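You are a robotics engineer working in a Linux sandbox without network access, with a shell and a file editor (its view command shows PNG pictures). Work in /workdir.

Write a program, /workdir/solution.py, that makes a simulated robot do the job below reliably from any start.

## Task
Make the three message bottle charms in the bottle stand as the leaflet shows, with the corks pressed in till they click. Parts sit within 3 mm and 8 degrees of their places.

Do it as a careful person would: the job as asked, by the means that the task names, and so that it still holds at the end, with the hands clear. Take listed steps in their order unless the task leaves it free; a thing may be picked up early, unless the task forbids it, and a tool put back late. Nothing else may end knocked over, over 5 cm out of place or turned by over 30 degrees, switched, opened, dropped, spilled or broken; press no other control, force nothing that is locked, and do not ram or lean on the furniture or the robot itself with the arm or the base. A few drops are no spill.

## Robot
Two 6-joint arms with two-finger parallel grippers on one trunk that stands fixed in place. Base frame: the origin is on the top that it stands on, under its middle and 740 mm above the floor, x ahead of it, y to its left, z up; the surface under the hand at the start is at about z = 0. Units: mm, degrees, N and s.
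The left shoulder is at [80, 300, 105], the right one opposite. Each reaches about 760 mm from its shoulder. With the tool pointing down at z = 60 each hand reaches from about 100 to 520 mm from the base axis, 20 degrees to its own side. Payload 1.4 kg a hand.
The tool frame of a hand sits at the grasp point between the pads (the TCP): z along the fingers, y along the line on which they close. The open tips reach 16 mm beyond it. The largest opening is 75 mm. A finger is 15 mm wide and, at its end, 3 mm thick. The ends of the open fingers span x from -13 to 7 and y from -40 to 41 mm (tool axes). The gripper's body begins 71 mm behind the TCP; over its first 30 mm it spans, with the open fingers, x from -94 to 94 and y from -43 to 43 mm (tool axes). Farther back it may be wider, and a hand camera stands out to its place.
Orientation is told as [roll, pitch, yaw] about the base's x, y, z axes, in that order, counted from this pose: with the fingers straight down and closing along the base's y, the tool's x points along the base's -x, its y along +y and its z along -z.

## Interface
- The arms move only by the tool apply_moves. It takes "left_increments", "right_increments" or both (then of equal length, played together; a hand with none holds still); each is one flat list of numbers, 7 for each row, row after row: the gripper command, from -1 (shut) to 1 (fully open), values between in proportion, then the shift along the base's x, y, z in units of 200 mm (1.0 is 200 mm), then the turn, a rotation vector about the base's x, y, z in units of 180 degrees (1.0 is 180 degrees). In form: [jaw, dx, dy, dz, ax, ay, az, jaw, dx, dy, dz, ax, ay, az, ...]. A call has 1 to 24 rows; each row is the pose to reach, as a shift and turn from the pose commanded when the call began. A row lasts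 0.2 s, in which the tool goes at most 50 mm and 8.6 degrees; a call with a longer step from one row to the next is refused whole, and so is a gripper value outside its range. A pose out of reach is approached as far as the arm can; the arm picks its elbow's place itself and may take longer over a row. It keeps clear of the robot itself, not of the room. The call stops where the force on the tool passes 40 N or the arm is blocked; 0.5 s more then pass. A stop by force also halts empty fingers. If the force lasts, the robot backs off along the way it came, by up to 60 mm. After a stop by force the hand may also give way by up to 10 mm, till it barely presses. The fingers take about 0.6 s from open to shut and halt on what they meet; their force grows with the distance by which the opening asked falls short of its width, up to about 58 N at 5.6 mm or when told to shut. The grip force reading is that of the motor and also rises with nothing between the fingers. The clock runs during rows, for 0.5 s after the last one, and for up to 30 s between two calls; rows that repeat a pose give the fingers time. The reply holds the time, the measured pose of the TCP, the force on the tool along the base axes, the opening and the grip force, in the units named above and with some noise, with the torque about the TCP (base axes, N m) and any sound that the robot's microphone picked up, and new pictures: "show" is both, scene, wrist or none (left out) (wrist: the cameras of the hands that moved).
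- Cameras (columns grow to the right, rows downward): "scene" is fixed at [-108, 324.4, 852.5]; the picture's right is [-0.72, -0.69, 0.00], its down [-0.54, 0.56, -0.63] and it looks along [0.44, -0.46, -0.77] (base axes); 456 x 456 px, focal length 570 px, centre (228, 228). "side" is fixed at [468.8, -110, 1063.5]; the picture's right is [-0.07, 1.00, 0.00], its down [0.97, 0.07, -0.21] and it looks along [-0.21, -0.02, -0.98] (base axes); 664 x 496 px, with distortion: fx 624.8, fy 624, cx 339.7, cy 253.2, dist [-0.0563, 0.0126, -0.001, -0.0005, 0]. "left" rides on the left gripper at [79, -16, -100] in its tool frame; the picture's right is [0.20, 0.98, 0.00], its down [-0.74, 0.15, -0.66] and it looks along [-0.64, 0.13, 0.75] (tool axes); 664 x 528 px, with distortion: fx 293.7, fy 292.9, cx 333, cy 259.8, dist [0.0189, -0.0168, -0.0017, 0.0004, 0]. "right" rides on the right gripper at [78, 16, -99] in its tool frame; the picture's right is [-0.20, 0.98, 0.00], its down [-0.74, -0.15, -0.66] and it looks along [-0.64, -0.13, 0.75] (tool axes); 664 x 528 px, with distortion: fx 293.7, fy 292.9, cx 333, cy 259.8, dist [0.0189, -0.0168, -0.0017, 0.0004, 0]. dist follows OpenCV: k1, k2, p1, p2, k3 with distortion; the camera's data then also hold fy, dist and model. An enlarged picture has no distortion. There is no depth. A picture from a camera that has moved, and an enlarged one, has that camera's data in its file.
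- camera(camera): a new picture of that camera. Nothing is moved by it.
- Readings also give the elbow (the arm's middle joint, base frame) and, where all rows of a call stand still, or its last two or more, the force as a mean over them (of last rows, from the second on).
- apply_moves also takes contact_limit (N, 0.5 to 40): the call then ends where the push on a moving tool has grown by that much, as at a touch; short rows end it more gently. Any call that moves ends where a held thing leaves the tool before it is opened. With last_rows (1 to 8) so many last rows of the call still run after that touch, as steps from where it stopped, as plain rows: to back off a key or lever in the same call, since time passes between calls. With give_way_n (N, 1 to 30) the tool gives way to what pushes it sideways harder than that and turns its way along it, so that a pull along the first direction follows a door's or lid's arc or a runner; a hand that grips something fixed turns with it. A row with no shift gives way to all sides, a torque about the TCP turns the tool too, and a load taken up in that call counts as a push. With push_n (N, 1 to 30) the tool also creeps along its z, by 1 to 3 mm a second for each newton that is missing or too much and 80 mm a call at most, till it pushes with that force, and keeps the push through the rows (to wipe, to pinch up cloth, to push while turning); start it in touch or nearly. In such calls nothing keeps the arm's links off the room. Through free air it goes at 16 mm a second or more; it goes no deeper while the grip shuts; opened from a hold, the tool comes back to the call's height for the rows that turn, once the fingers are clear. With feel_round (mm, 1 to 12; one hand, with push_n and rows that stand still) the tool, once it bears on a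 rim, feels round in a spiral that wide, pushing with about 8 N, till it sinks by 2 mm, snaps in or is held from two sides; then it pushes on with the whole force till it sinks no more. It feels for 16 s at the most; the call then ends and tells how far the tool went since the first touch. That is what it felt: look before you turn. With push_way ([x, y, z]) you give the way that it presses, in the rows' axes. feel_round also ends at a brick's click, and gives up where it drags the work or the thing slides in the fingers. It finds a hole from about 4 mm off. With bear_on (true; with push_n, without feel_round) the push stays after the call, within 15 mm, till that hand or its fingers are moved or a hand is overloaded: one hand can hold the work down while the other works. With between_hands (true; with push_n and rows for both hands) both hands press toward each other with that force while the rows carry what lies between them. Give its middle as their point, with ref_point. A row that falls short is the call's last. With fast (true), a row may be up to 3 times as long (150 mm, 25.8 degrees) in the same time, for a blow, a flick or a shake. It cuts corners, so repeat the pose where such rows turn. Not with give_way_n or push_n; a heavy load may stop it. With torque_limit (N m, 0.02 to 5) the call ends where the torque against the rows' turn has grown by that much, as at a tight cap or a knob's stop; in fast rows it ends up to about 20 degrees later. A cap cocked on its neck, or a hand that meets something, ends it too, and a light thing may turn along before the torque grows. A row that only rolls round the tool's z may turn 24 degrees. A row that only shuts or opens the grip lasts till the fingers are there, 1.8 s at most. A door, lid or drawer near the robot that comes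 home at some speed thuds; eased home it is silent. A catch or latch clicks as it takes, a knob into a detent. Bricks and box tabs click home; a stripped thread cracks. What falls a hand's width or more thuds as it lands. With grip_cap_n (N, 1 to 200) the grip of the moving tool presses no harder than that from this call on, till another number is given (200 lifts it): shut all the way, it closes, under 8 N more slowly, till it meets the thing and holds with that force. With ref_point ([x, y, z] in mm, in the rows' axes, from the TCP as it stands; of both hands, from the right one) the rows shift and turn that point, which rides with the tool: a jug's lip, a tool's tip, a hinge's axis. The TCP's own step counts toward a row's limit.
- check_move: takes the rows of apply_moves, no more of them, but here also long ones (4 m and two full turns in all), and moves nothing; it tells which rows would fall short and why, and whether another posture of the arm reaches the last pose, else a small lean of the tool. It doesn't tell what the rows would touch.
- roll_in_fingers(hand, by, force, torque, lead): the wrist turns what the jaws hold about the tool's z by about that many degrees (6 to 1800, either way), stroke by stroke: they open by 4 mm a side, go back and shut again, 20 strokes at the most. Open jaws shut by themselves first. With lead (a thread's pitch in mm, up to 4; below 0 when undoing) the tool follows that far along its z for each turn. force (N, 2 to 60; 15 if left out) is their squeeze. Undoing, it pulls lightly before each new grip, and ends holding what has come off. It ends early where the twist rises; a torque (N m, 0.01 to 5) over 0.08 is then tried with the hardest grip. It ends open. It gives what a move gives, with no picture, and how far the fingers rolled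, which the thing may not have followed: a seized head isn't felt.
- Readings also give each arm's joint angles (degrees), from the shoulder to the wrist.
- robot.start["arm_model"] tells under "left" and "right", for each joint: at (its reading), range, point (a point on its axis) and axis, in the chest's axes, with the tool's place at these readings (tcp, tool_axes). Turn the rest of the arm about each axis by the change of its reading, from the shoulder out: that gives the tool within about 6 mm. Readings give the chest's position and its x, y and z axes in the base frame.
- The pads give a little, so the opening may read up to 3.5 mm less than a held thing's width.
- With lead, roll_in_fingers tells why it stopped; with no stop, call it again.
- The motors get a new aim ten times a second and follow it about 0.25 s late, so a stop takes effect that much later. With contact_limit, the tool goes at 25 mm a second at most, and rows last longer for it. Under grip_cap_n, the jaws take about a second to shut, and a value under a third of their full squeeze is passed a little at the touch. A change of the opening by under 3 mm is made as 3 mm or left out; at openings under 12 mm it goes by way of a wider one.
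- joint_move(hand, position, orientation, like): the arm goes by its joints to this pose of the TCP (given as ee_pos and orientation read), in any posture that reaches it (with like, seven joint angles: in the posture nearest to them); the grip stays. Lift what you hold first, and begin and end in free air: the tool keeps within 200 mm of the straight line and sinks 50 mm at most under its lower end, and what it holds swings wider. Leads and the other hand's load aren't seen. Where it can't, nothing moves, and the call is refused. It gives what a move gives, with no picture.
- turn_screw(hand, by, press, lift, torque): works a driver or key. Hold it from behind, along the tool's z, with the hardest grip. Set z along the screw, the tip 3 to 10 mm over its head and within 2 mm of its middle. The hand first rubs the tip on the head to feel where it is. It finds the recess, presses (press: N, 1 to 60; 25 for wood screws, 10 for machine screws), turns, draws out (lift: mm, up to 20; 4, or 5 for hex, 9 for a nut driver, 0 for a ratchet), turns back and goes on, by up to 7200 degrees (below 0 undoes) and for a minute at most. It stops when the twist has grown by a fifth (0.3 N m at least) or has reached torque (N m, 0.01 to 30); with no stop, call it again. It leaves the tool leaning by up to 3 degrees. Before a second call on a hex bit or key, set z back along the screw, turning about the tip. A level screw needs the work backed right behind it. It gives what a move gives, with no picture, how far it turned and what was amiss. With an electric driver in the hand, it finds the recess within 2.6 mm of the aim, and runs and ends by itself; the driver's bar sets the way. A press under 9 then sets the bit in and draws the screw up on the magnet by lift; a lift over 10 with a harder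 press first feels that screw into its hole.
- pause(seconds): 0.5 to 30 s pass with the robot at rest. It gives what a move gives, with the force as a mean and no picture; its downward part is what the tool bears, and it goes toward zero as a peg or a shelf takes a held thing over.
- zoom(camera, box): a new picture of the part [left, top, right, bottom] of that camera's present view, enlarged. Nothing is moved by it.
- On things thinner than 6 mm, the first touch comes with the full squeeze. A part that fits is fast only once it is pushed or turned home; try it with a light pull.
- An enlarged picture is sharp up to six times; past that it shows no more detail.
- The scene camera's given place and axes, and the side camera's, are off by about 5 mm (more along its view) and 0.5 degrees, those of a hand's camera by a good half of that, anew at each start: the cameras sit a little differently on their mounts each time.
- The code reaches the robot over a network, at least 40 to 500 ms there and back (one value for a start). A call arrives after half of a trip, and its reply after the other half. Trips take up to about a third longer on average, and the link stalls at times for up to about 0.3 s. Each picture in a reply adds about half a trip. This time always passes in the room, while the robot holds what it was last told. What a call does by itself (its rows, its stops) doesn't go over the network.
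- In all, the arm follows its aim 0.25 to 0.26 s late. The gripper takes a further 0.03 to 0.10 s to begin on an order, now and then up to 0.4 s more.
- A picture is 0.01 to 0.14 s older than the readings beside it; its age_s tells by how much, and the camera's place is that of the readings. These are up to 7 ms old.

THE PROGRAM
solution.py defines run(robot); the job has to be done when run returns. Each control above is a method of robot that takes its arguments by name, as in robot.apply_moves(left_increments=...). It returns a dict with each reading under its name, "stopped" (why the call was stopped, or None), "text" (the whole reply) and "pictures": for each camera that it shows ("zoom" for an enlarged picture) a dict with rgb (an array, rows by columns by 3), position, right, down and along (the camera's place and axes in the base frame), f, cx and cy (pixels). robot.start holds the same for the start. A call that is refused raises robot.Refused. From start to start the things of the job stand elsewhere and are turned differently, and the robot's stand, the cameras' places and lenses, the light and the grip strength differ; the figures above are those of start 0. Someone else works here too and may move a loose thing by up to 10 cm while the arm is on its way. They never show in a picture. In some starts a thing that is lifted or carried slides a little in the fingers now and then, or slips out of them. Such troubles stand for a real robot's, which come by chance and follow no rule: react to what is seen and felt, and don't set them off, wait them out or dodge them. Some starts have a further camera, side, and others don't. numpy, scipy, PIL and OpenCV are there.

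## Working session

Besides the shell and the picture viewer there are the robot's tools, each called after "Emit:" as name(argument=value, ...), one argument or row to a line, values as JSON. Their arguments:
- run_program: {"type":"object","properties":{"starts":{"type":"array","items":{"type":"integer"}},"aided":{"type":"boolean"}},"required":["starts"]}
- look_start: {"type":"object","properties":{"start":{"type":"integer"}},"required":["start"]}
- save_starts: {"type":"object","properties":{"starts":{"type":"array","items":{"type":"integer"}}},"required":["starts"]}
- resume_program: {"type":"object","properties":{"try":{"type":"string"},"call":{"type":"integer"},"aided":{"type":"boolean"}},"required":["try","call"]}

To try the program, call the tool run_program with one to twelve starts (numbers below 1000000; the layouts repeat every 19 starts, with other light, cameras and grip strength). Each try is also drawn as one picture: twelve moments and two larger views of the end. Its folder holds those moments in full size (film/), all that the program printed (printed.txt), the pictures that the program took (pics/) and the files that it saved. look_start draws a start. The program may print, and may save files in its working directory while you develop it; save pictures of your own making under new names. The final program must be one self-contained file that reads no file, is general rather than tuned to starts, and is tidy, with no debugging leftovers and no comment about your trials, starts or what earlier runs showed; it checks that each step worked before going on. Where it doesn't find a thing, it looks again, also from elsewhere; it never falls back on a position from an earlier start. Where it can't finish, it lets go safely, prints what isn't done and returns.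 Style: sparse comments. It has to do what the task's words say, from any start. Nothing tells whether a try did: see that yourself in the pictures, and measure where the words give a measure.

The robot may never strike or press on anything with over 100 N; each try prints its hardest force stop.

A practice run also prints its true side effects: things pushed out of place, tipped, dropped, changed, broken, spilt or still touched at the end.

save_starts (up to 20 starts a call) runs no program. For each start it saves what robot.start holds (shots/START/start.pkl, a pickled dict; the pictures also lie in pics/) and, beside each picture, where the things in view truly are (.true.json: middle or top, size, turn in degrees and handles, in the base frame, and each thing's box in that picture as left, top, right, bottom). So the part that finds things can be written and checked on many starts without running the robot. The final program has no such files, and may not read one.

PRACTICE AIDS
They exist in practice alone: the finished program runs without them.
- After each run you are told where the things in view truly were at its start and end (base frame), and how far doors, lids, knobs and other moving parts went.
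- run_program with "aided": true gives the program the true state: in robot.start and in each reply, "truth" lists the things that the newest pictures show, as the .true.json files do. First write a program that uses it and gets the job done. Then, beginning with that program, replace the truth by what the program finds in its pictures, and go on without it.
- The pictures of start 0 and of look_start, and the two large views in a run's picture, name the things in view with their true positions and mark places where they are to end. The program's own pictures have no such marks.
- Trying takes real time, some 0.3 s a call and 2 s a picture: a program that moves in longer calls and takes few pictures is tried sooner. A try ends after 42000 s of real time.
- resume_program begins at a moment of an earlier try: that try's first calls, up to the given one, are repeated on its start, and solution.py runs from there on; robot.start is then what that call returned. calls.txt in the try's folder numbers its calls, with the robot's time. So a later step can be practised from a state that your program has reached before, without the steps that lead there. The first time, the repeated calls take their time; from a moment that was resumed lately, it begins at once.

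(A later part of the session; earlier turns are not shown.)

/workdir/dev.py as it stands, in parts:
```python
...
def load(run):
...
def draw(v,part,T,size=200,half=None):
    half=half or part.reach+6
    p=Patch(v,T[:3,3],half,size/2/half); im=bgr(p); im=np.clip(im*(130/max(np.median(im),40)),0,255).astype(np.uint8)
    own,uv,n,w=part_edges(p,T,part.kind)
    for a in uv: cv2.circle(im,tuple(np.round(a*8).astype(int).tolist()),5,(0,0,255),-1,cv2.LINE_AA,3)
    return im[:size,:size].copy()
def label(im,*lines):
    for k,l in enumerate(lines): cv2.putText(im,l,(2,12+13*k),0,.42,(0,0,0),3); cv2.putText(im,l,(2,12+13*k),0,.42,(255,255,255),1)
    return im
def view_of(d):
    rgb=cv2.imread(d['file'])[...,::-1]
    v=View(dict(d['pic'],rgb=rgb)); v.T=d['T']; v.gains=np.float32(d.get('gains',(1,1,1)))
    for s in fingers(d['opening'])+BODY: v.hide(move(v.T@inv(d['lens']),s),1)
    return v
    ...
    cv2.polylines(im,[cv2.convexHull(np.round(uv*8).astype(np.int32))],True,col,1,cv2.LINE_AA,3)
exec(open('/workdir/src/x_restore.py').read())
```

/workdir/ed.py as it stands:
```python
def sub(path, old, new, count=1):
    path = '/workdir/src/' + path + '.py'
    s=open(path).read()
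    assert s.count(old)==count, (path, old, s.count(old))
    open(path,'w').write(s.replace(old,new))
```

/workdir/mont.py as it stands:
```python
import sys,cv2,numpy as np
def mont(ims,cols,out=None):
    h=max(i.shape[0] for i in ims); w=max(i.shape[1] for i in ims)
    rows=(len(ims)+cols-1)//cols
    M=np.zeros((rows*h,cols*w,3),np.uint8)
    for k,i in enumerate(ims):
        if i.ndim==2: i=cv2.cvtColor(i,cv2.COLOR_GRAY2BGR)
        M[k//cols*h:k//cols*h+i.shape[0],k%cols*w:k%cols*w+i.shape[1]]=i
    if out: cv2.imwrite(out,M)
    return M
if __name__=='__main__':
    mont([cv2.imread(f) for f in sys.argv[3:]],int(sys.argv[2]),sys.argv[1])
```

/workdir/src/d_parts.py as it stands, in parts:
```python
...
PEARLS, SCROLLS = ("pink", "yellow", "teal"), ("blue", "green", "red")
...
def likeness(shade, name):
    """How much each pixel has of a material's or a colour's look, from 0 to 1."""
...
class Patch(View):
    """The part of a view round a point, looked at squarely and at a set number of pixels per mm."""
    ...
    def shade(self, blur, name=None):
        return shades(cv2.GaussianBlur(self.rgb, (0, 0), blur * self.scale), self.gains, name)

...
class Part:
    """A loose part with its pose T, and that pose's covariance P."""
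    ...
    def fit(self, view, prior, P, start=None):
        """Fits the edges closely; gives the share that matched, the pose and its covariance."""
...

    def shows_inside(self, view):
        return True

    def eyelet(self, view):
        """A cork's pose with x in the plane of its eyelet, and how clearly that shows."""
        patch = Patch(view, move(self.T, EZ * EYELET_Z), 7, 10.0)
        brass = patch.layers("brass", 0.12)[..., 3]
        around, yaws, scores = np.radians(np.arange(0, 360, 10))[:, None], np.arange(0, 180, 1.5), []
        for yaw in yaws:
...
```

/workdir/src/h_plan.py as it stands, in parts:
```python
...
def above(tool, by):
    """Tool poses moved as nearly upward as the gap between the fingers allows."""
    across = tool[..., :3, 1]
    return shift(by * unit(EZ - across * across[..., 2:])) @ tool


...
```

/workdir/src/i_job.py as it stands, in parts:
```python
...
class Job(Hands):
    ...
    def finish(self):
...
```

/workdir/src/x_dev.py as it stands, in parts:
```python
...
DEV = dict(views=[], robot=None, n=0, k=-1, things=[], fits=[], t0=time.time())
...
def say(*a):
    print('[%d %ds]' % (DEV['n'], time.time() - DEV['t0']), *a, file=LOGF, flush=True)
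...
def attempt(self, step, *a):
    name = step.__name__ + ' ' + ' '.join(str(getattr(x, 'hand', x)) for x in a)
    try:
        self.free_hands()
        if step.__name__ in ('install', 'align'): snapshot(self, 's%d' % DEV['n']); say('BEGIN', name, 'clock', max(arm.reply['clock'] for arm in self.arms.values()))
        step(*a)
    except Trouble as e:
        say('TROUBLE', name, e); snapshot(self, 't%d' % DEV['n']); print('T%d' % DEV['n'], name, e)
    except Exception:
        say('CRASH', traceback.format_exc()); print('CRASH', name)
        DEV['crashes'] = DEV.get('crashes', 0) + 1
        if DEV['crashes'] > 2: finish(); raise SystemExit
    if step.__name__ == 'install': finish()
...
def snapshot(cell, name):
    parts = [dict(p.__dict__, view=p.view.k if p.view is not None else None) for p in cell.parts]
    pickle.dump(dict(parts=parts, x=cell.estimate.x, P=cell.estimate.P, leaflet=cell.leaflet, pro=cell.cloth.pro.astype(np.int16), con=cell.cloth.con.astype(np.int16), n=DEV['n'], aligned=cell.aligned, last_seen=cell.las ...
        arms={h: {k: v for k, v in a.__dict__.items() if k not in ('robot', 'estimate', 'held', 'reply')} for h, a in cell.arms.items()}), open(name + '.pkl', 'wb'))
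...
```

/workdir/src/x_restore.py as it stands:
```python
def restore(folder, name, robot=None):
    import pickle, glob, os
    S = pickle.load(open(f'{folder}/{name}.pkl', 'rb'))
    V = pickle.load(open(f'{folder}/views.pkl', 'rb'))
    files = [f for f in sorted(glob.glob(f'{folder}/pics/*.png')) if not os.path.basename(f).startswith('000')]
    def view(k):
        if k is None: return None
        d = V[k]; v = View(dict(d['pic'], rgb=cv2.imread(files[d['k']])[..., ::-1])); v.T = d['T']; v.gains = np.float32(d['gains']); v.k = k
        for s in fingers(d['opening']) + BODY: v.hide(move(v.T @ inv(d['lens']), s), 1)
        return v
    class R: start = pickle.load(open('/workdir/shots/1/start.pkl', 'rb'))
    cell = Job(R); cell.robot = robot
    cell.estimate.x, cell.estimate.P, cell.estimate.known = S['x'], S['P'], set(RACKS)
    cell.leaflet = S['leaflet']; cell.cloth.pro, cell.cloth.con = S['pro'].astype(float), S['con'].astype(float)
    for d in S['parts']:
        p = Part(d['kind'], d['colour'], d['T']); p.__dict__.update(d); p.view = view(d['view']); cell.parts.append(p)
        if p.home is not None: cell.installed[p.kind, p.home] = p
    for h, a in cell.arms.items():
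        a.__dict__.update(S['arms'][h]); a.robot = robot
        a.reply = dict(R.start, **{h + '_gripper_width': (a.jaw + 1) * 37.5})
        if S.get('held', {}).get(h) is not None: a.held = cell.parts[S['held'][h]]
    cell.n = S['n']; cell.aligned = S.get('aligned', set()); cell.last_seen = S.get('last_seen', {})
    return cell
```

```bash
cd /workdir; python3 - <<'EOF'
from ed import sub
sub('d_parts','''    def shows_inside(self, view):
        return True
''','''    def shows_inside(self, view):
        """Whether a pearl's colour or a scroll's spiral shows in the middle of a bottle seen from above."""
        patch = Patch(view, self.place, 3.2, 8.0)
        pearls = [colour for colour in PEARLS if likeness(patch.shade(0.3, colour), colour).mean() > 0.4]
        if self.kind == "pearl":
            return self.colour in pearls
        return not pearls and np.median(np.abs(patch.shade(0.12)[..., 0] - patch.shade(0.6)[..., 0])) > 0.02
''')
sub('x_dev','''        say('TROUBLE', name, e); snapshot(self, 't%d' % DEV['n']); print('T%d' % DEV['n'], name, e)
''','''        say('TROUBLE', name, e); snapshot(self, 't%d' % DEV['n']); DEV['troubles'] = DEV.get('troubles', 0) + 1
        if DEV['troubles'] < 7: print('T%d' % DEV['n'], name, e)
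        if DEV['troubles'] > 12: finish(); raise SystemExit
''')
sub('x_restore',"    cell.n = S['n'];","    cell.tried = S.get('tried', []); cell.n = S['n'];")
sub('x_dev',"aligned=cell.aligned,","aligned=cell.aligned, tried=cell.tried,")
EOF
./build.sh x_dev x_exp; python3 -c "import solution"; cat build.sh
```

```text
#!/bin/bash
# usage: build.sh [extra src names]
cd /workdir; cat src/[a-w]_*.py $(for n in "$@"; do echo src/$n.py; done) > solution.py; python3 -m py_compile solution.py
```

Emit:
run_program(
  starts=[19,20,28,24,32,33],
  aided=true,
)

```text
start 19: the program ran to its end; ended at 792 s after 560 calls; force stops 0; side effects: none; picture: runs/019_start19/film.png
truly, at the start (base frame, mm): charm bottle middle [416.0, 93.0, 37.0], turned -47.0 degrees; pink glass pearl middle [470.0, -383.0, 15.0], turned 142.0 degrees; blue paper scroll middle [360.0, -462.0, 23.0], turned -90.0 degrees; charm bottle middle [331.0, 181.0, 37.0], turned -79.0 degrees; yellow glass pearl middle [403.0, -343.0, 15.0], turned 149.0 degrees; green paper scroll middle [477.0, -412.0, 23.0], turned -156.0 degrees; charm bottle middle [331.0, 110.0, 37.0], turned 0.0 degrees; teal glass pearl middle [389.0, -444.0, 15.0], turned -115.0 degrees; red paper scroll middle [373.0, -517.0, 23.0], turned -116.0 degrees; cork stopper middle [321.0, -46.0, 18.0], turned 30.0 degrees; cork stopper middle [391.0, -34.0, 18.0], turned 21.0 degrees; cork stopper middle [410.0, 163.0, 18.0], turned 0.0 degrees; floral fabric middle [387.0, 330.0, 24.0], its own corners [[320.0, 420.0, 5.0], [261.0, 324.0, 0.0], [400.0, 241.0, 26.0], [510.0, 243.0, 1.0]], 23% lying open; black glass pearl middle [309.0, -438.0, 18.0], turned -90.0 degrees; scroll board middle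 [359.0, -462.0, 9.0], turned -90.0 degrees; purple paper scroll middle [419.0, -487.0, 23.0], turned -90.0 degrees
truly, at the end (base frame, mm): charm bottle middle [317.0, -198.0, 41.0], turned -68.0 degrees; pink glass pearl middle [317.0, -142.0, 22.0], turned -114.0 degrees; blue paper scroll middle [318.0, -140.0, 43.0], turned -29.0 degrees; charm bottle middle [318.0, -253.0, 41.0], turned -127.0 degrees; yellow glass pearl middle [317.0, -198.0, 22.0], turned -128.0 degrees; green paper scroll middle [318.0, -197.0, 43.0], turned -116.0 degrees; charm bottle middle [317.0, -141.0, 41.0], turned -25.0 degrees; cork stopper middle [317.0, -141.0, 76.0], turned -93.0 degrees; cork stopper middle [317.0, -198.0, 76.0], turned -93.0 degrees; cork stopper middle [318.0, -253.0, 76.0], turned -90.0 degrees; floral fabric middle [387.0, 330.0, 24.0], its own corners [[320.0, 420.0, 5.0], [261.0, 324.0, 0.0], [400.0, 241.0, 26.0], [510.0, 243.0, 1.0]], 23% lying open; bottle stand middle [317.0, -197.0, 11.0], turned -90.0 degrees; black glass pearl middle [309.0, -438.0, 18.0], turned -90.0 degrees

start 20: the program ran to its end; ended at 773 s after 562 calls; force stops 0; side effects: none; picture: runs/019_start20/film.png
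truly, at the start (base frame, mm): charm bottle middle [451.0, -36.0, 37.0], turned 164.0 degrees; pink glass pearl middle [363.0, -413.0, 15.0], turned -123.0 degrees; blue paper scroll middle [459.0, -435.0, 23.0], turned 66.0 degrees; charm bottle middle [326.0, 144.0, 37.0], turned 7.0 degrees; yellow glass pearl middle [349.0, -319.0, 7.0], turned 35.0 degrees; green paper scroll middle [388.0, -456.0, 23.0], turned -97.0 degrees; charm bottle middle [341.0, 29.0, 37.0], turned 99.0 degrees; teal glass pearl middle [389.0, -365.0, 15.0], turned -63.0 degrees; red paper scroll middle [467.0, -375.0, 23.0], turned 155.0 degrees; cork stopper middle [476.0, 215.0, 10.0], turned -91.0 degrees; cork stopper middle [404.0, 143.0, 18.0], turned -83.0 degrees; cork stopper middle [378.0, 66.0, 18.0], turned -178.0 degrees; floral fabric middle [387.0, 330.0, 23.0], its own corners [[320.0, 420.0, 5.0], [261.0, 324.0, 0.0], [400.0, 241.0, 26.0], [513.0, 247.0, 2.0]], 23% lying open; bottle stand middle [317.0, -197.0, 11.0], turned -90.0 degrees; black glass pearl middle [307.0, -427.0, 18.0], turned -90.0 degrees; scroll board middle [357.0, -452.0, 9.0], turned -90.0 degrees
truly, at the end (base frame, mm): charm bottle middle [317.0, -141.0, 41.0], turned 164.0 degrees; pink glass pearl middle [318.0, -141.0, 22.0], turned -69.0 degrees; blue paper scroll middle [317.0, -141.0, 43.0], turned 119.0 degrees; charm bottle middle [317.0, -253.0, 41.0], turned -45.0 degrees; yellow glass pearl middle [318.0, -197.0, 22.0], turned 147.0 degrees; green paper scroll middle [317.0, -198.0, 43.0], turned -35.0 degrees; charm bottle middle [317.0, -197.0, 41.0], turned 70.0 degrees; teal glass pearl middle [317.0, -253.0, 22.0], turned -46.0 degrees; red paper scroll middle [316.0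, -253.0, 43.0], turned -179.0 degrees; cork stopper middle [317.0, -253.0, 76.0], turned 89.0 degrees; cork stopper middle [317.0, -197.0, 76.0], turned 87.0 degrees; cork stopper middle [317.0, -141.0, 76.0], turned 88.0 degrees; black glass pearl middle [307.0, -427.0, 18.0], turned -90.0 degrees; bottle stand middle [317.0, -197.0, 11.0], turned -90.0 degrees; floral fabric middle [387.0, 330.0, 23.0], its own corners [[320.0, 420.0, 5.0], [261.0, 324.0, 0.0], [400.0, 241.0, 26.0], [514.0, 247.0, 2.0]], 23% lying open; scroll board middle [357.0, -452.0, 9.0], turned -90.0 degrees

start 28: the program ran to its end; ended at 855 s after 547 calls; force stops 0; side effects: none; picture: runs/019_start28/film.png
truly, at the start (base frame, mm): charm bottle middle [317.0, -175.0, 29.0], turned -131.0 degrees; pink glass pearl middle [376.0, -594.0, 15.0], turned 17.0 degrees; blue paper scroll middle [388.0, -671.0, 23.0], turned 153.0 degrees; charm bottle middle [375.0, -175.0, 29.0], turned 145.0 degrees; yellow glass pearl middle [312.0, -672.0, 15.0], turned 18.0 degrees; green paper scroll middle [271.0, -663.0, 23.0], turned 152.0 degrees; charm bottle middle [246.0, 91.0, 37.0], turned 58.0 degrees; teal glass pearl middle [297.0, -615.0, 15.0], turned -122.0 degrees; red paper scroll middle [295.0, -461.0, 23.0], turned 12.0 degrees; cork stopper middle [345.0, 12.0, 18.0], turned -64.0 degrees; cork stopper middle [341.0, -59.0, 18.0], turned 138.0 degrees; cork stopper middle [238.0, 37.0, 18.0], turned 96.0 degrees; bottle charm leaflet middle [527.0, -297.0, 133.0], turned -90.0 degrees; floral fabric middle [287.0, 230.0, 24.0], its own corners [[220.0, 320.0, 5.0], [161.0, 224.0, 0.0], [300.0, 141.0, 26.0], [410.0, 143.0, 1.0]], 23% lying open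; bottle stand middle [217.0, -297.0, 11.0], turned -90.0 degrees; scroll board middle [274.0, -557.0, 9.0], turned -90.0 degrees
truly, at the end (base frame, mm): charm bottle middle [217.0, -241.0, 41.0], turned -132.0 degrees; pink glass pearl middle [218.0, -240.0, 22.0], turned -5.0 degrees; blue paper scroll middle [216.0, -241.0, 43.0], turned -146.0 degrees; charm bottle middle [217.0, -297.0, 41.0], turned 129.0 degrees; yellow glass pearl middle [217.0, -296.0, 22.0], turned -31.0 degrees; green paper scroll middle [216.0, -298.0, 43.0], turned -163.0 degrees; charm bottle middle [217.0, -353.0, 41.0], turned -31.0 degrees; teal glass pearl middle [217.0, -354.0, 22.0], turned -144.0 degrees; red paper scroll middle [217.0, -353.0, 43.0], turned 16.0 degrees; cork stopper middle [217.0, -297.0, 76.0], turned -88.0 degrees; cork stopper middle [217.0, -241.0, 76.0], turned -88.0 degrees; cork stopper middle [217.0, -353.0, 76.0], turned -92.0 degrees; bottle stand middle [217.0, -297.0, 11.0], turned -90.0 degrees; floral fabric middle [287.0, 230.0, 24.0], its own corners [[220.0, 320.0, 5.0], [161.0, 224.0, 0.0], [300.0, 141.0, 26.0], [410.0, 143.0, 1.0]], 23% lying open; stamp leaflet middle [489.0, 639.0, 403.0], turned -90.0 degrees; bottle charm leaflet middle [527.0, -297.0, 133.0], turned -90.0 degrees

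start 24: the program ran to its end; ended at 1083 s after 680 calls; force stops 0; side effects: none; picture: runs/019_start24/film.png
truly, at the start (base frame, mm): charm bottle middle [240.0, -113.0, 37.0], turned 86.0 degrees; pink glass pearl middle [395.0, -498.0, 15.0], turned 166.0 degrees; blue paper scroll middle [377.0, -558.0, 23.0], turned -45.0 degrees; charm bottle middle [396.0, 0.0, 10.0], turned 86.0 degrees; yellow glass pearl middle [325.0, -677.0, 15.0], turned 142.0 degrees; green paper scroll middle [247.0, -417.0, 15.0], turned 69.0 degrees; charm bottle middle [349.0, -51.0, 37.0], turned 87.0 degrees; teal glass pearl middle [390.0, -663.0, 15.0], turned 27.0 degrees; red paper scroll middle [393.0, -615.0, 23.0], turned 12.0 degrees; cork stopper middle [239.0, 119.0, 10.0], turned -96.0 degrees; cork stopper middle [268.0, -153.0, 18.0], turned 166.0 degrees; cork stopper middle [335.0, 2.0, 18.0], turned -62.0 degrees; black glass pearl middle [222.0, -535.0, 18.0], turned -90.0 degrees; scroll board middle [272.0, -560.0, 9.0], turned -90.0 degrees; floral fabric middle [287.0, 230.0, 24.0], its own corners [[220.0, 320.0, 5.0], [161.0, 224.0, 0.0], [300.0, 141.0, 26.0], [410.0, 143.0, 1.0]], 23% lying open; purple paper scroll middle [332.0, -584.0, 23.0], turned -90.0 degrees
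truly, at the end (base frame, mm): charm bottle middle [217.0, -241.0, 41.0], turned 64.0 degrees; pink glass pearl middle [217.0, -241.0, 22.0], turned -136.0 degrees; blue paper scroll middle [218.0, -241.0, 43.0], turned 10.0 degrees; charm bottle middle [217.0, -353.0, 41.0], turned 73.0 degrees; green paper scroll middle [218.0, -296.0, 43.0], turned 96.0 degrees; charm bottle middle [217.0, -297.0, 41.0], turned 30.0 degrees; teal glass pearl middle [218.0, -354.0, 22.0], turned 168.0 degrees; red paper scroll middle [217.0, -352.0, 43.0], turned 40.0 degrees; cork stopper middle [217.0, -353.0, 76.0], turned -92.0 degrees; cork stopper middle [217.0, -241.0, 76.0], turned -91.0 degrees; cork stopper middle [217.0, -297.0, 76.0], turned -91.0 degrees; floral fabric middle [287.0, 230.0, 24.0], its own corners [[220.0, 320.0, 5.0], [161.0, 224.0, 0.0], [300.0, 141.0, 26.0], [410.0, 143.0, 1.0]], 23% lying open; bottle stand middle [217.0, -297.0, 11.0], turned -90.0 degrees; bottle charm leaflet middle [522.0, -180.0, 133.0], turned -91.0 degrees
T212 install bottle 2 the bottle does not go in
T582 install cork 2 the cork does not show where it was
T590 install cork 2 the cork does not show where it was

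start 32: the program ran to its end; ended at 1575 s after 928 calls; force stops 0; side effects: cover fabric was pushed out of place; picture: runs/019_start32/film.png
truly, at the start (base frame, mm): charm bottle middle [420.0, -13.0, 10.0], turned 89.0 degrees; pink glass pearl middle [223.0, -369.0, 7.0], turned -2.0 degrees; blue paper scroll middle [271.0, -566.0, 23.0], turned 58.0 degrees; charm bottle middle [382.0, 181.0, 10.0], turned 179.0 degrees; yellow glass pearl middle [288.0, -461.0, 15.0], turned 153.0 degrees; green paper scroll middle [225.0, -415.0, 23.0], turned 165.0 degrees; charm bottle middle [262.0, 120.0, 37.0], turned -113.0 degrees; teal glass pearl middle [240.0, -571.0, 15.0], turned -61.0 degrees; red paper scroll middle [237.0, -494.0, 23.0], turned -18.0 degrees; cork stopper middle [402.0, 86.0, 10.0], turned -101.0 degrees; cork stopper middle [466.0, -57.0, 10.0], turned 8.0 degrees; cork stopper middle [209.0, 125.0, 18.0], turned 39.0 degrees; bottle charm leaflet middle [521.0, -321.0, 133.0], turned -91.0 degrees; floral fabric middle [288.0, 280.0, 22.0], its own corners [[221.0, 371.0, 6.0], [161.0, 274.0, 0.0], [301.0, 191.0, 23.0], [410.0, 196.0, 1.0]], 23% lying open; bottle stand middle [217.0, -247.0, 11.0], turned -90.0 degrees; purple paper scroll middle [317.0, -527.0, 23.0], turned -90.0 degrees
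truly, at the end (base frame, mm): charm bottle middle [217.0, -303.0, 41.0], turned 168.0 degrees; pink glass pearl middle [216.0, -190.0, 22.0], turned 126.0 degrees; blue paper scroll middle [218.0, -191.0, 43.0], turned 157.0 degrees; charm bottle middle [308.0, -238.0, 29.0], turned -62.0 degrees; yellow glass pearl middle [288.0, -461.0, 15.0], turned 153.0 degrees; green paper scroll middle [225.0, -415.0, 23.0], turned 165.0 degrees; charm bottle middle [217.0, -191.0, 41.0], turned -149.0 degrees; teal glass pearl middle [217.0, -302.0, 22.0], turned -68.0 degrees; red paper scroll middle [217.0, -303.0, 43.0], turned 16.0 degrees; cork stopper middle [217.0, -303.0, 76.0], turned 90.0 degrees; cork stopper middle [305.0, -161.0, 10.0], turned -60.0 degrees; cork stopper middle [217.0, -191.0, 76.0], turned 89.0 degrees; floral fabric middle [280.0, 198.0, 25.0], its own corners [[252.0, 367.0, 0.0], [153.0, 294.0, 0.0], [294.0, 49.0, 21.0], [315.0, 48.0, 22.0]], 29% lying open; bottle stand middle [217.0, -247.0, 11.0], turned -90.0 degrees; bottle charm leaflet middle [521.0, -321.0, 133.0], turned -91.0 degrees; black glass pearl middle [207.0, -477.0, 18.0], turned -90.0 degrees
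T199 install bottle 1 the bottle does not go in
T253 install bottle 2 no loose bottle was found
T280 install bottle 1 the fingers missed the bottle
T387 install bottle 1 the bottle does not go in
T417 install bottle 1 no room to take the bottle
T455 install bottle 1 the bottle did not stay where it was set down
Not done: the middle charm lacks its bottle, pearl, scroll, cork.

start 33: the program ran to its end; ended at 1287 s after 797 calls; force stops 0; side effects: none; picture: runs/019_start33/film.png
truly, at the start (base frame, mm): charm bottle middle [417.0, -26.0, 10.0], turned -88.0 degrees; pink glass pearl middle [192.0, -452.0, 15.0], turned 63.0 degrees; blue paper scroll middle [289.0, -589.0, 23.0], turned -18.0 degrees; charm bottle middle [374.0, -101.0, 37.0], turned 17.0 degrees; yellow glass pearl middle [347.0, -644.0, 15.0], turned -59.0 degrees; green paper scroll middle [351.0, -513.0, 23.0], turned 6.0 degrees; charm bottle middle [349.0, 136.0, 10.0], turned 169.0 degrees; teal glass pearl middle [257.0, -485.0, 15.0], turned 93.0 degrees; red paper scroll middle [379.0, -535.0, 23.0], turned -84.0 degrees; cork stopper middle [340.0, -233.0, 10.0], turned -78.0 degrees; cork stopper middle [459.0, 58.0, 10.0], turned 10.0 degrees; cork stopper middle [238.0, -203.0, 10.0], turned -91.0 degrees; black glass pearl middle [207.0, -527.0, 18.0], turned -90.0 degrees; scroll board middle [257.0, -552.0, 9.0], turned -90.0 degrees; floral fabric middle [287.0, 230.0, 23.0], its own corners [[220.0, 320.0, 5.0], [161.0, 224.0, 0.0], [297.0, 142.0, 24.0], [409.0, 142.0, 2.0]], 22% lying open; purple paper scroll middle [317.0, -577.0, 23.0], turned -90.0 degrees
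truly, at the end (base frame, mm): charm bottle middle [217.0, -298.0, 41.0], turned 2.0 degrees; pink glass pearl middle [217.0, -242.0, 22.0], turned 138.0 degrees; blue paper scroll middle [218.0, -241.0, 43.0], turned 58.0 degrees; charm bottle middle [217.0, -241.0, 41.0], turned 0.0 degrees; yellow glass pearl middle [216.0, -297.0, 22.0], turned -53.0 degrees; green paper scroll middle [218.0, -298.0, 43.0], turned 39.0 degrees; charm bottle middle [217.0, -353.0, 41.0], turned 23.0 degrees; teal glass pearl middle [218.0, -353.0, 21.0], turned 123.0 degrees; red paper scroll middle [216.0, -354.0, 43.0], turned -67.0 degrees; cork stopper middle [217.0, -298.0, 76.0], turned -93.0 degrees; cork stopper middle [217.0, -353.0, 76.0], turned -93.0 degrees; cork stopper middle [238.0, -203.0, 10.0], turned -91.0 degrees; floral fabric middle [287.0, 230.0, 23.0], its own corners [[220.0, 320.0, 5.0], [161.0, 224.0, 0.0], [295.0, 143.0, 24.0], [410.0, 142.0, 2.0]], 23% lying open; bottle stand middle [217.0, -297.0, 11.0], turned -90.0 degrees; bottle charm leaflet middle [526.0, -302.0, 133.0], turned -91.0 degrees
T158 install bottle 1 the bottle is not in the stand
T193 install bottle 2 the bottle is not in the stand
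T252 install bottle 1 the bottle does not go in
T347 install bottle 2 the bottle does not go in
T610 install cork 0 no way to take the cork
T778 install cork 0 no way to take the cork
Not done: the left charm lacks its cork.
```

```bash
cd /workdir; cat lg.sh; ./lg.sh 019_start24 165 214 'look|seated' 170
```

```text
#!/bin/bash
# lg.sh run from to [grep -v pattern]: log lines between two call numbers
awk -v a=$2 -v b=$3 '{n=substr($1,2)+0; if (n>=a && n<=b) print}' /workdir/runs/$1/log.txt | grep -v -E "${4:-zzzz}" | sed -E 's/ [0-9]+s\]/]/; s/\[ +/[/g; s/ +/ /g; s/\. / /g; s/\.\]/]/g' | cut -c1-${5:-170}
[165] line right left [0.4 0.19 0.67] 0.25 F [0.2 0.2 1.1] w 35.2
[166] jaw 0 {'grip_cap_n': 20} 19.3 15.5
[171] gauge f35 bottle [215.5 -348 83.1] [-0.17 -0.1 0.98] q0.84 at [-6.8 -0 30.3] ax [0.59 0 -0.81] err [6.5 3.7 -0.9] tilt 11/1
[174] gauge f36 bottle [209 -352.5 84.3] [-0 -0 1] q0.82 at [-6.8 -0.1 30.6] ax [0.58 0 -0.81] err [4.9 4.1 -2.7] tilt 0/12
[175] line right left [-0.61 1.14 0.78] 0.31 F [-0.7 -0.3 -2.8] w 19.3
[176] line right left [-0.36 -0.42 0.67] 0.22 F [-0.9 -3.2 0.8] w 19.3
[178] gauge f37 bottle [209.2 -354.2 62.5] [0 0 1] q0.82 at [-7 -0.1 30.7] ax [0.58 0 -0.81] err [5.1 4.4 -2.5] tilt 0/13
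[179] line right left [0.72 0.27 -0.46] 0.16 F [-1.8 2.8 -1.5] w 19.3
[180] line right left [-0.76 -0.81 -0.23] 0.12 F [0.9 0.7 0.1] w 19.3
[181] line right left [0.36 0.64 -1.34] 0.38 F [-0.3 2.1 -1.1] w 19.3
[182] line right left [0.5 -0.66 0.14] 0.28 F [-1.1 0.8 2.2] w 19.3
[183] line right left [0.71 -0.51 -0.38] 0.26 F [0.1 -0.1 0.3] w 19.3
[184] line right left [0.22 0.1 0.33] 0.42 F [0.4 1.6 -1.1] w 19.3
[185] line right left [0.65 0.68 3.73] 0.44 F [-0.6 0.3 0.8] w 19.3
[186] line right left [-0.79 1.45 -0.34] 0.10 F [0.5 0.6 -0.6] w 19.3
[187] line right left [0.51 0.05 0.01] 0.24 F [-2.2 -2.9 0.5] w 19.3
[189] gauge f38 bottle [210.3 -353.1 62.1] [0.01 0 1 ] q0.82 at [-7.1 -0.2 30.9] ax [0.59 0.01 -0.81] err [5 4.4 -2.9] tilt 0/13
[190] line right left [-0.4 -0.15 -0.6 ] 0.30 F [1.2 -3.2 0.2] w 19.3
[191] line right left [-0.13 -0.15 0.09] 0.27 F [-2.6 1.6 -1.3] w 19.3
[192] line right left [1.25 0.19 3.86] 0.46 F [-1.3 -1.2 2.1] w 19.3
[193] line right left [1.45 -0.17 -0.74] 0.33 F [-1.5 1.5 -2.1] w 19.3
[194] line right left [0.88 -0.63 1.07] 0.29 F [-1.3 -3 -0.4] w 19.3
[196] gauge f39 bottle [210.6 -353.9 62.8] [0.01 0 1 ] q0.81 at [-7.2 -0.3 31.2] ax [0.59 0.01 -0.81] err [5.4 4.6 -3.2] tilt 0/14
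[197] line right left [-0.13 -0.2 0.7 ] 0.20 F [-0.3 1.5 -0.5] w 19.3
[198] line right left [-0.58 -0.13 1.22] 0.26 F [0.9 0.7 1.7] w 19.3
[199] line right left [-0.3 0.33 -1.01] 0.30 F [-0.7 1.4 -1.8] w 19.3
[200] line right left [0.4 0.06 0.38] 0.31 F [-2.4 -2.5 0.6] w 19.3
[201] line right left [0.94 -0.08 3.57] 0.30 F [0.6 0.3 2.2] w 19.3
[202] line right left [1.31 0.07 0.19] 0.24 F [-1.1 0.5 -1.8] w 19.3
[203] line right left [-0.47 -1.48 1 ] 0.07 F [1.6 -1 0.7] w 19.3
[205] gauge f40 bottle [209.4 -354.2 62.8] [0 -0 1] q0.81 at [-7.3 -0.4 31.4] ax [0.59 0.01 -0.81] err [5.2 4.3 -3.2] tilt 0/14
[206] line right left [-0.94 -0.44 0.36] 0.19 F [1 0.1 1.1] w 19.3
[207] line right left [-0.75 -0.5 1.05] 0.21 F [0.6 0.7 0.1] w 19.3
[208] line right left [-0.07 0.7 -1.64] 0.27 F [-0.4 -2.5 -0.3] w 19.3
[209] line right left [0.67 -0.29 0.03] 0.22 F [0.1 -1 0.5] w 19.3
[210] line right left [0.69 0.81 -0.7 ] 0.41 F [0.1 3.3 -1 ] w 19.3
[211] line right left [0.93 0.14 0.41] 0.30 F [-0.8 -3.8 1.1] w 19.3
[212] line right left [-0.21 0.36 3.66] 0.22 F [0.1 0.5 3.5] w 19.3
[212] TROUBLE install bottle 2 the bottle does not go in
[213] command off [-2.7 3.7 0.8]
```

```bash
cd /workdir; ./lg.sh 019_start24 125 171 'look|  line' 190; cat fits.py
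```

```text
[128] PEER 1 v58 slant 0 []
[128] follow f28 bottle [209.5 -297.3 40.8] [0 0 1] err [0.2 0.2 -0.2] tilt 0/0
[128] seated [209.5 -297.3 41 ] err [0.2 0.2 -0 ] tilt 0/0
[128] BEGIN install bottle 2 clock 234.1
[132] seen f29 bottle [388.4 -0.2 9.4] [1 -0.08 0.01] q0.77 c0.80 m0.007 k0.8 err [0.5 0.1 -0.6] tilt 90/90
[132] seated [388.4 -0.5 9.9] err [0.4 -0.2 -0.1] tilt 90/90
[133] NOT f30 cork [520.8 72.7 13.5] [0.75 0.54 -0.38] q0.39 c0.57 m0.034 k0.0 err [193.9 71.2 -4.5] tilt 112/90
[133] PLAN bottle [388 -0 10] [1 -0.08 0 ] left relay cost 91 at [8.9 0 7.6] lean 132 open 33.5 2s
[135] jaw 33.5 {} 33.2 0.1
[136] command off [-1.9 0.5 -3.8]
[138] follow f31 bottle [388.7 -0.8 10.1] [1 -0.08 -0.01] err [0.8 -0.5 0.1] tilt 90/90
[138] seated [388.8 -0.8 10 ] err [0.8 -0.5 0 ] tilt 90/90
[143] jaw 0 {'grip_cap_n': 20} 19.2 16.2
[145] command off [-0.5 -5 -2.6]
[147] gauge f32 bottle [297.2 -246.8 51.8] [-0.56 -0.83 0.04] q0.60 at [8.9 0.1 7.3] ax [-0.76 0.01 0.65] err [-1 -1.2 -0.2] tilt 88/88
[152] jaw 27.5 {} 27.0 0.2
[155] follow f33 bottle [304.7 -257.1 9.7] [-0.57 -0.82 0 ] err [0.5 -0.6 -0.3] tilt 90/90
[155] seated [304.8 -256.8 9.9] err [0.6 -0.3 -0.1] tilt 90/90
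[155] PLAN bottle [305 -257 10] [-0.57 -0.82 0 ] right home cost 36 at [-11.1 0 25.7] lean -48 open 33.5 1s
[157] command off [0.9 1.3 -4.2]
[158] jaw 33.5 {} 35.2 0.0
[161] follow f34 bottle [304.5 -256.1 10.2] [-0.57 -0.82 0.02] err [0.4 0.5 0.2] tilt 89/90
[161] seated [304.9 -255.6 10.1] err [0.8 1 0.1] tilt 89/90
[166] jaw 0 {'grip_cap_n': 20} 19.3 15.5
[171] gauge f35 bottle [215.5 -348 83.1] [-0.17 -0.1 0.98] q0.84 at [-6.8 -0 30.3] ax [0.59 0 -0.81] err [6.5 3.7 -0.9] tilt 11/1
# montage of a run's fits: fits.py run [first last | tag]
from dev import *
def show(run,pick):
    V=load(run); F=pickle.load(open(f'runs/{run}/fits.pkl','rb')); ims=[]
    for i,f in enumerate(F):
        if pick(i,f):
            p=Part(f['kind'],f['colour'],f['T']); ims.append(label(draw(view_of(V[f['view']]),p,f['T'],196),f"{run[4:].replace('start','')} f{i} {f['tag']} {p.look}",f['text'][:28]))
    return ims
if __name__=='__main__':
    ims=[]; cond=eval('lambda i,f: '+sys.argv[1])
    for run in sys.argv[2:]: ims+=show(os.path.basename(run),cond)
    mont(ims[:60],10 if len(ims)>10 else len(ims),'v/a.png'); print(len(ims))
```

```bash
cd /workdir; cat > big.py <<'EOF'
# big.py run fit... : larger drawings of fits
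from dev import *
run=sys.argv[1]; V=load(run); F=pickle.load(open(f'runs/{run}/fits.pkl','rb')); ims=[]
for i in map(int,sys.argv[2:]):
    f=F[i]; p=Part(f['kind'],f['colour'],f['T']); ims.append(label(draw(view_of(V[f['view']]),p,f['T'],400,half=p.reach*0.8+6),f"f{i} {f['tag']} {p.look}",f['text'][:48]))
mont(ims,min(len(ims),4),'v/a.png')
EOF
python3 big.py 019_start24 35 36 37; ./lg.sh 019_start32 130 460 'look|  line|seated|jaw|command' 175 | head -120
```

```text
[136] gauge f28 bottle [300.4 -170.6 52 ] [-0.9 -0.43 0.01] q0.64 at [16.2 -0.3 -0.6] ax [-0.75 0 0.66] err [1.9 1.6 1 ] tilt 90/90
[139] gauge f29 bottle [330.6 -182.9 53.8] [0.5 -0.86 -0 ] q0.58 at [16.1 -0.1 -0.5] ax [-0.75 0.01 0.66] err [-1 2.3 0.8] tilt 90/91
[147] follow f30 bottle [329.2 -185.1 9.9] [0.5 -0.87 -0.01] err [-0.3 1.2 -0.1] tilt 91/90
[147] PLAN bottle [329 -185 10] [0.5 -0.87 -0.01] right home cost 48 at [-6.6 -0 18 ] lean -56 open 33.5 1s
[152] follow f31 bottle [328.5 -185 9.9] [0.5 -0.87 0.01] err [-1 1.3 -0.1] tilt 89/90
[161] gauge f32 bottle [214.6 -246.4 84.6] [0.02 -0.01 1 ] q0.78 at [-6.7 -0.3 16.2] ax [0.83 -0 -0.55] err [0.1 -0.2 0.6] tilt 1/1
[162] TEXT right hand out of reach, approached as far as the arm can: row 1 (row 1: the arm would meet the robot's body; short by 8.0 mm and 0.0 degrees)
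[163] TEXT right hand out of reach, approached as far as the arm can: row 1 (row 1: the arm would meet the robot's body; short by 5.0 mm and 0.0 degrees)
[165] gauge f33 bottle [214.6 -246.4 84.6] [0.02 -0.01 1 ] q0.78 at [-6.7 -0.3 16.1] ax [0.83 -0.01 -0.55] err [0 -0.2 0.6] tilt 1/1
[166] TEXT right hand out of reach, approached as far as the arm can: row 1 (row 1: the arm would meet the robot's body; short by 5.0 mm and 0.0 degrees)
[167] TEXT right hand out of reach, approached as far as the arm can: row 2 (row 2: the arm would meet the robot's body; short by 3.0 mm and 0.0 degrees)
[172] TEXT right hand out of reach, approached as far as the arm can: row 2 (row 2: the arm would meet the robot's body; short by 4.0 mm and 0.0 degrees)
[176] gauge f34 bottle [215.7 -244.5 102.7] [0.01 -0.01 1 ] q0.78 at [-6.7 -0.2 16 ] ax [0.83 -0.01 -0.55] err [0.2 -0.2 0.7] tilt 1/1
[187] gauge f35 bottle [215.9 -246.5 102.3] [0.02 -0.01 1 ] q0.78 at [-6.7 -0.1 15.9] ax [0.83 -0.01 -0.55] err [0.3 -0.2 0.3] tilt 1/1
[196] gauge f36 bottle [215.7 -246.2 103.6] [0.02 -0.01 1 ] q0.78 at [-6.6 -0.1 15.8] ax [0.83 -0.01 -0.55] err [0 0 0.6] tilt 1/1
[199] TROUBLE install bottle 1 the bottle does not go in
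[200] TEXT right hand out of reach, approached as far as the arm can: row 6 (row 6: joint 4 at its end (1 is at the shoulder); short by 7.0 mm and 0.0 degrees)
[204] gauge f37 bottle [313.3 -17.5 91.8] [-0 -0.04 1 ] q0.79 at [-6 0 17.2] ax [0.81 -0.02 -0.59] err [-0.2 1.5 -0.2] tilt 2/0
[212] follow f38 bottle [304.5 -18.3 48.3] [-0 0 1] err [-0 0.8 -0.7] tilt 0/0
[212] BEGIN install bottle 2 clock 351.6
[216] NOT f39 bottle [297.7 171 23.7] [-0.19 0.87 -0.46] q0.25 c0.09 m0.006 k0.0 err [-82.6 -11 13.7] tilt 117/89
[219] NOT f40 bottle [302.7 183.8 16.4] [0.21 0.97 -0.11] q0.19 c0.11 m0.008 k-0.5 err [-77.5 1.8 6.4] tilt 97/89
[222] NOT f41 bottle [212.8 331.6 28.4] [-0.03 -0 1 ] q0.48 c0.37 m0.023 k1.0 err [-167.4 149.6 18.4] tilt 2/89
[223] seen f42 bottle [366.8 191.4 23.8] [0.65 0.49 -0.59] q0.44 c0.63 m0.024 k-0.4 err [-13.4 9.4 13.8] tilt 126/89
[226] NOT f43 bottle [371.8 200.6 24.6] [0.7 0.14 -0.7 ] q0.30 c0.37 m0.027 k-1.0 err [-8.4 18.6 14.6] tilt 135/89
[229] NOT f44 bottle [371.1 191.7 29.5] [0.38 0.55 -0.74] q0.52 c0.00 m0.000 k-0.3 err [-9.1 9.7 19.5] tilt 138/89
[232] NOT f45 bottle [368.3 195.2 21.7] [0.64 0.13 -0.76] q0.22 c0.33 m0.007 k-0.5 err [-11.9 13.2 11.7] tilt 139/89
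[235] seen f46 bottle [373.7 181.5 33.7] [0.31 0.32 -0.89] q0.53 c0.83 m0.015 k0.3 err [-6.5 -0.5 23.7] tilt 153/89
[238] NOT f47 bottle [379.4 187.6 30.3] [-0.05 -0.02 1 ] q0.33 c0.79 m0.022 k1.0 err [-0.8 5.5 20.3] tilt 3/89
[241] NOT f48 bottle [370.6 190.7 31.2] [0.29 0.48 -0.83] q0.35 c0.32 m0.012 k-0.5 err [-9.6 8.7 21.2] tilt 146/89
[244] seen f49 bottle [370.6 187.8 28.6] [0.36 0.65 -0.67] q0.51 c0.65 m0.026 k0.0 err [-9.6 5.8 18.6] tilt 132/89
[247] NOT f50 bottle [371.8 197.1 26.9] [0.41 0.42 -0.81] q0.25 c0.32 m0.007 k-0.7 err [-8.3 15 16.9] tilt 144/89
[250] NOT f51 bottle [370 196.2 32.1] [0.44 0.35 -0.83] q0.40 c0.27 m0.023 k-0.7 err [-10.2 14 22.1] tilt 146/89
[253] NOT f52 bottle [371.9 199.5 22.2] [0.34 0.34 -0.87] q0.38 c0.28 m0.013 k-0.1 err [-8.2 17.3 12.2] tilt 151/89
[253] TROUBLE install bottle 2 no loose bottle was found
[253] BEGIN install bottle 1 clock 422.5
[256] seen f53 bottle [373.4 180.4 35.2] [0.31 0.33 -0.89] q0.52 c0.83 m0.015 k0.2 err [-6.8 -1.7 25.2] tilt 153/89
[259] NOT f54 bottle [380.6 190.5 27.5] [-0.03 0.57 -0.82] q0.36 c0.50 m0.014 k0.0 err [0.4 8.4 17.5] tilt 145/89
[262] NOT f55 bottle [376.6 190.3 29 ] [0.45 0.24 -0.86] q0.19 c0.44 m0.004 k-1.0 err [-3.6 8.1 19 ] tilt 149/89
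[265] seen f56 bottle [374.6 183.2 31.6] [0.18 0.79 -0.59] q0.59 c0.74 m0.017 k-0.2 err [-5.6 1 21.6] tilt 126/89
[269] seen f57 bottle [382.6 185 20 ] [-0.09 0.93 -0.36] q0.59 c0.73 m0.011 k-0.4 err [2.4 2.8 10 ] tilt 111/89
[269] PLAN bottle [383 185 20] [-0.09 0.93 -0.36] right relay cost 112 at [-12.9 0 25.4] lean 132 open 33.5 2s
[274] follow f58 bottle [380.8 185 19.6] [-0.07 0.94 -0.35] err [0.6 2.8 9.6] tilt 110/89
[275] NOT f59 cork [331.7 163.5 9.7] [-0.96 -0.29 0.04] q0.08 c0.45 m0.017 k-1.0 err [-68.7 76.3 -0.3] tilt 88/90
[280] TROUBLE install bottle 1 the fingers missed the bottle
[282] BEGIN install bottle 2 clock 482.6
[285] seen f60 bottle [304.7 -18.4 49.6] [-0 0 1] q0.90 c0.46 m0.009 k1.0 err [0.2 0.5 0.6] tilt 0/0
[285] PLAN bottle [305 -18 49] [0 0 1] right home cost 2 at [3.3 -0 26.7] lean 10 open 33.5 0s
[289] follow f61 bottle [304.9 -18.5 49.2] [0 0 1] err [0.4 0.5 0.2] tilt 0/0
[298] gauge f62 bottle [215.9 -302 84.5] [-0 -0 1] q0.57 at [3.1 -0.3 25.7] ax [-0.18 -0 -0.98] err [-0.1 0.1 0.5] tilt 0/0
[302] gauge f63 bottle [216.1 -302.1 63.4] [-0 -0 1] q0.59 at [3 -0.3 25.8] ax [-0.18 -0 -0.98] err [0.1 0.1 0.4] tilt 0/0
[315] PEER 2 v124 slant 8 []
[315] follow f64 bottle [215.6 -302.5 40.9] [0.01 0.01 1 ] err [-0.4 -0.4 -0.1] tilt 1/0
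[315] BEGIN install bottle 1 clock 527.5
[319] seen f65 bottle [377.5 184 15.9] [0.06 0.99 -0.08] q0.50 c0.76 m0.025 k-0.9 err [-2.7 1.9 5.9] tilt 95/89
[319] PLAN bottle [378 184 15] [0.02 1 -0 ] left relay cost 81 at [14 0 12] lean -90 open 33.5 2s
[323] follow f66 bottle [379.9 187.1 12.9] [0.01 1 -0.01] err [-0.4 5 2.9] tilt 91/89
[332] gauge f67 bottle [304 -170.8 53.4] [-0.91 -0.42 0.01] q0.62 at [9.2 0.1 10.7] ax [1 0 -0.02] err [0.1 0.2 -0.6] tilt 90/90
[340] follow f68 bottle [302.6 -181.2 10.3] [-0.91 -0.43 0 ] err [0.8 0.8 0.3] tilt 90/90
[340] PLAN bottle [303 -181 10] [-0.91 -0.43 -0 ] right home cost 38 at [-13.8 0 22.6] lean -56 open 33.5 1s
[345] follow f69 bottle [302.7 -180.8 10.2] [-0.91 -0.42 0.01] err [0.9 1.2 0.2] tilt 89/90
[355] gauge f70 bottle [215 -246.7 85.7] [0.02 -0 1 ] q0.75 at [-13.6 -0.3 22.1] ax [0.84 -0.01 -0.55] err [0.1 0.4 -0.3] tilt 1/1
[356] TEXT right hand out of reach, approached as far as the arm can: row 2 (row 2: the arm would meet the robot's body; short by 8.0 mm and 1.0 degrees)
[357] TEXT right hand out of reach, approached as far as the arm can: row 1 (row 1: the arm would meet the robot's body; short by 5.0 mm and 0.0 degrees)
[359] gauge f71 bottle [224.3 -252.1 74.2] [-0.25 0.16 0.96] q0.78 at [-10.2 -0.5 32.2] ax [0.63 -0.01 -0.78] err [9.2 -5 -2.8] tilt 17/1
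[370] gauge f72 bottle [216.7 -246.8 78.5] [0.01 0 1 ] q0.73 at [-10.4 -0.6 32.6] ax [0.63 -0.01 -0.78] err [7.7 -4.7 -6.5] tilt 0/18
[377] gauge f73 bottle [217.2 -247.2 76.9] [0.01 0 1 ] q0.75 at [-10.6 -0.6 32.8] ax [0.63 -0.02 -0.78] err [8.1 -4.1 -7.1] tilt 1/18
[384] gauge f74 bottle [216.8 -246.3 77.6] [0.01 -0 1 ] q0.74 at [-10.8 -0.7 33.1] ax [0.63 -0.02 -0.78] err [7.7 -4.2 -7.4] tilt 0/18
[387] TROUBLE install bottle 1 the bottle does not go in
[392] gauge f75 bottle [302.6 -254.8 72.3] [-0 0.01 1 ] q0.74 at [-11 -0.6 33.3] ax [0.63 -0.02 -0.78] err [0.6 9.2 -7.7] tilt 0/18
[400] NOFOLLOW f76 bottle [304.7 -256.2 29.1] [-0 0.01 1 ] err [42.7 -22.2 19.1] tilt 0/90
[400] BEGIN install bottle 1 clock 662.8
[403] NOT f77 bottle [297.3 -252.2 32.4] [-0.23 -0.03 0.97] q0.10 c0.25 m0.002 k-0.7 err [35.4 -18.1 22.4] tilt 13/90
[406] NOT f78 bottle [296.3 -257.6 33.4] [-0.33 0.1 0.94] q0.31 c0.29 m0.003 k0.6 err [34.4 -23.6 23.4] tilt 20/90
[409] seen f79 bottle [262.4 -234.8 7.7] [0.13 0.99 -0.02] q0.78 c0.70 m0.013 k0.9 err [0.4 -0.7 -2.3] tilt 91/90
[412] seen f80 bottle [261.1 -233.7 7.5] [0.12 0.99 0.06] q0.54 c0.71 m0.012 k0.6 err [-0.9 0.3 -2.5] tilt 86/90
[412] PLAN bottle [262 -233 10] [0.12 0.99 0.02] right home cost 60 at [12.8 0 23.6] lean 56 open 27.5 1s
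[417] follow f81 bottle [261.8 -233.9 9.9] [0.11 0.99 0.02] err [-0.2 0.1 -0.1] tilt 89/90
[417] TROUBLE install bottle 1 no room to take the bottle
[418] BEGIN install bottle 1 clock 696.3
[421] seen f82 bottle [261.7 -233.5 9.1] [0.12 0.99 0.01] q0.71 c0.57 m0.026 k0.9 err [-0.3 0.5 -0.9] tilt 90/90
[421] PLAN bottle [262 -234 10] [0.12 0.99 -0 ] left up cost 69 at [-12 0 24.7] lean -52 open 27.5 2s
[426] follow f83 bottle [261.6 -234.6 10.3] [0.12 0.99 0.01] err [-0.4 -0.5 0.3] tilt 89/90
[436] gauge f84 bottle [267.3 -86.7 76.4] [-0.31 -0.05 0.95] q0.79 at [-7.8 0.3 35.2] ax [0.55 0.01 -0.83] err [10.6 1.3 -1.6] tilt 18/1
[439] gauge f85 bottle [254.4 -88.3 76 ] [-0.01 -0 1 ] q0.75 at [-8 0.4 35.6] ax [0.55 0.01 -0.83] err [9.6 1.7 -6 ] tilt 0/19
[447] NOFOLLOW f86 bottle [256 -88.4 38.3] [-0 0.01 1 ] err [-16.8 1.6 20.3] tilt 1/90
[452] NOT f87 bottle [259.7 -95.3 34.8] [-0.11 0.33 -0.94] q0.28 c0.71 m0.011 k-0.2 err [-13.1 -5.3 16.8] tilt 160/90
[455] NOT f88 bottle [256.3 -96.6 33 ] [-0.03 0.01 -1 ] q0.22 c0.49 m0.006 k-0.0 err [-16.5 -6.6 15 ] tilt 178/90
[455] TROUBLE install bottle 1 the bottle did not stay where it was set down
[455] BEGIN install bottle 1 clock 758.4
[458] NOT f89 cork [319.5 19 24.5] [0.95 0.31 0.01] q0.34 c0.60 m0.014 k0.0 err [-81 -68.2 14.5] tilt 89/90
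[459] NOT f90 cork [586.3 -102 13.5] [0.67 -0.02 -0.74] q0.35 c0.43 m0.028 k0.0 err [121.5 -46.3 3.5] tilt 138/90
[460] seen f91 bottle [273.7 -88.9 16.6] [1 0.04 0.02] q0.72 c0.86 m0.008 k0.5 err [0.9 1.1 -1.4] tilt 89/90
```

View /workdir/v/a.png

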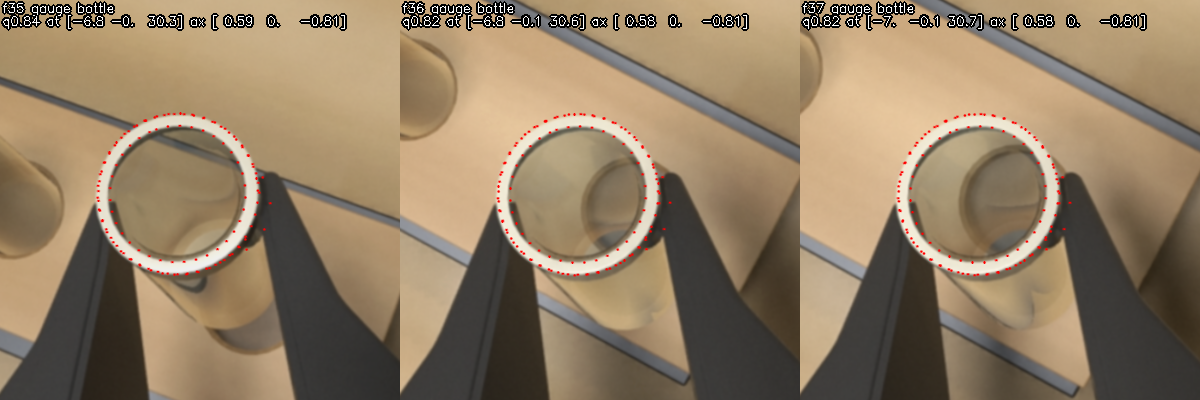

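```bash
cd /workdir; python3 - <<'EOF'
from dev import *
run='019_start32'; V=load(run); F=pickle.load(open(f'runs/{run}/fits.pkl','rb')); ims=[]
for i in (42,46,56,57,58,65,66):
    f=F[i]; p=Part(f['kind'],f['colour'],f['T']); v=view_of(V[f['view']])
    ims.append(label(draw(v,p,f['T'],330,half=50),f"f{i} {f['tag']}",f['text'][:48]))
im=cv2.imread(glob.glob(f'runs/{run}/pics/000_scene.png')[0]); ims.append(cv2.resize(im[20:240,30:250],(330,330),interpolation=cv2.INTER_CUBIC))
mont(ims,4,'v/a.png')
EOF
```

```text
(no output)
```

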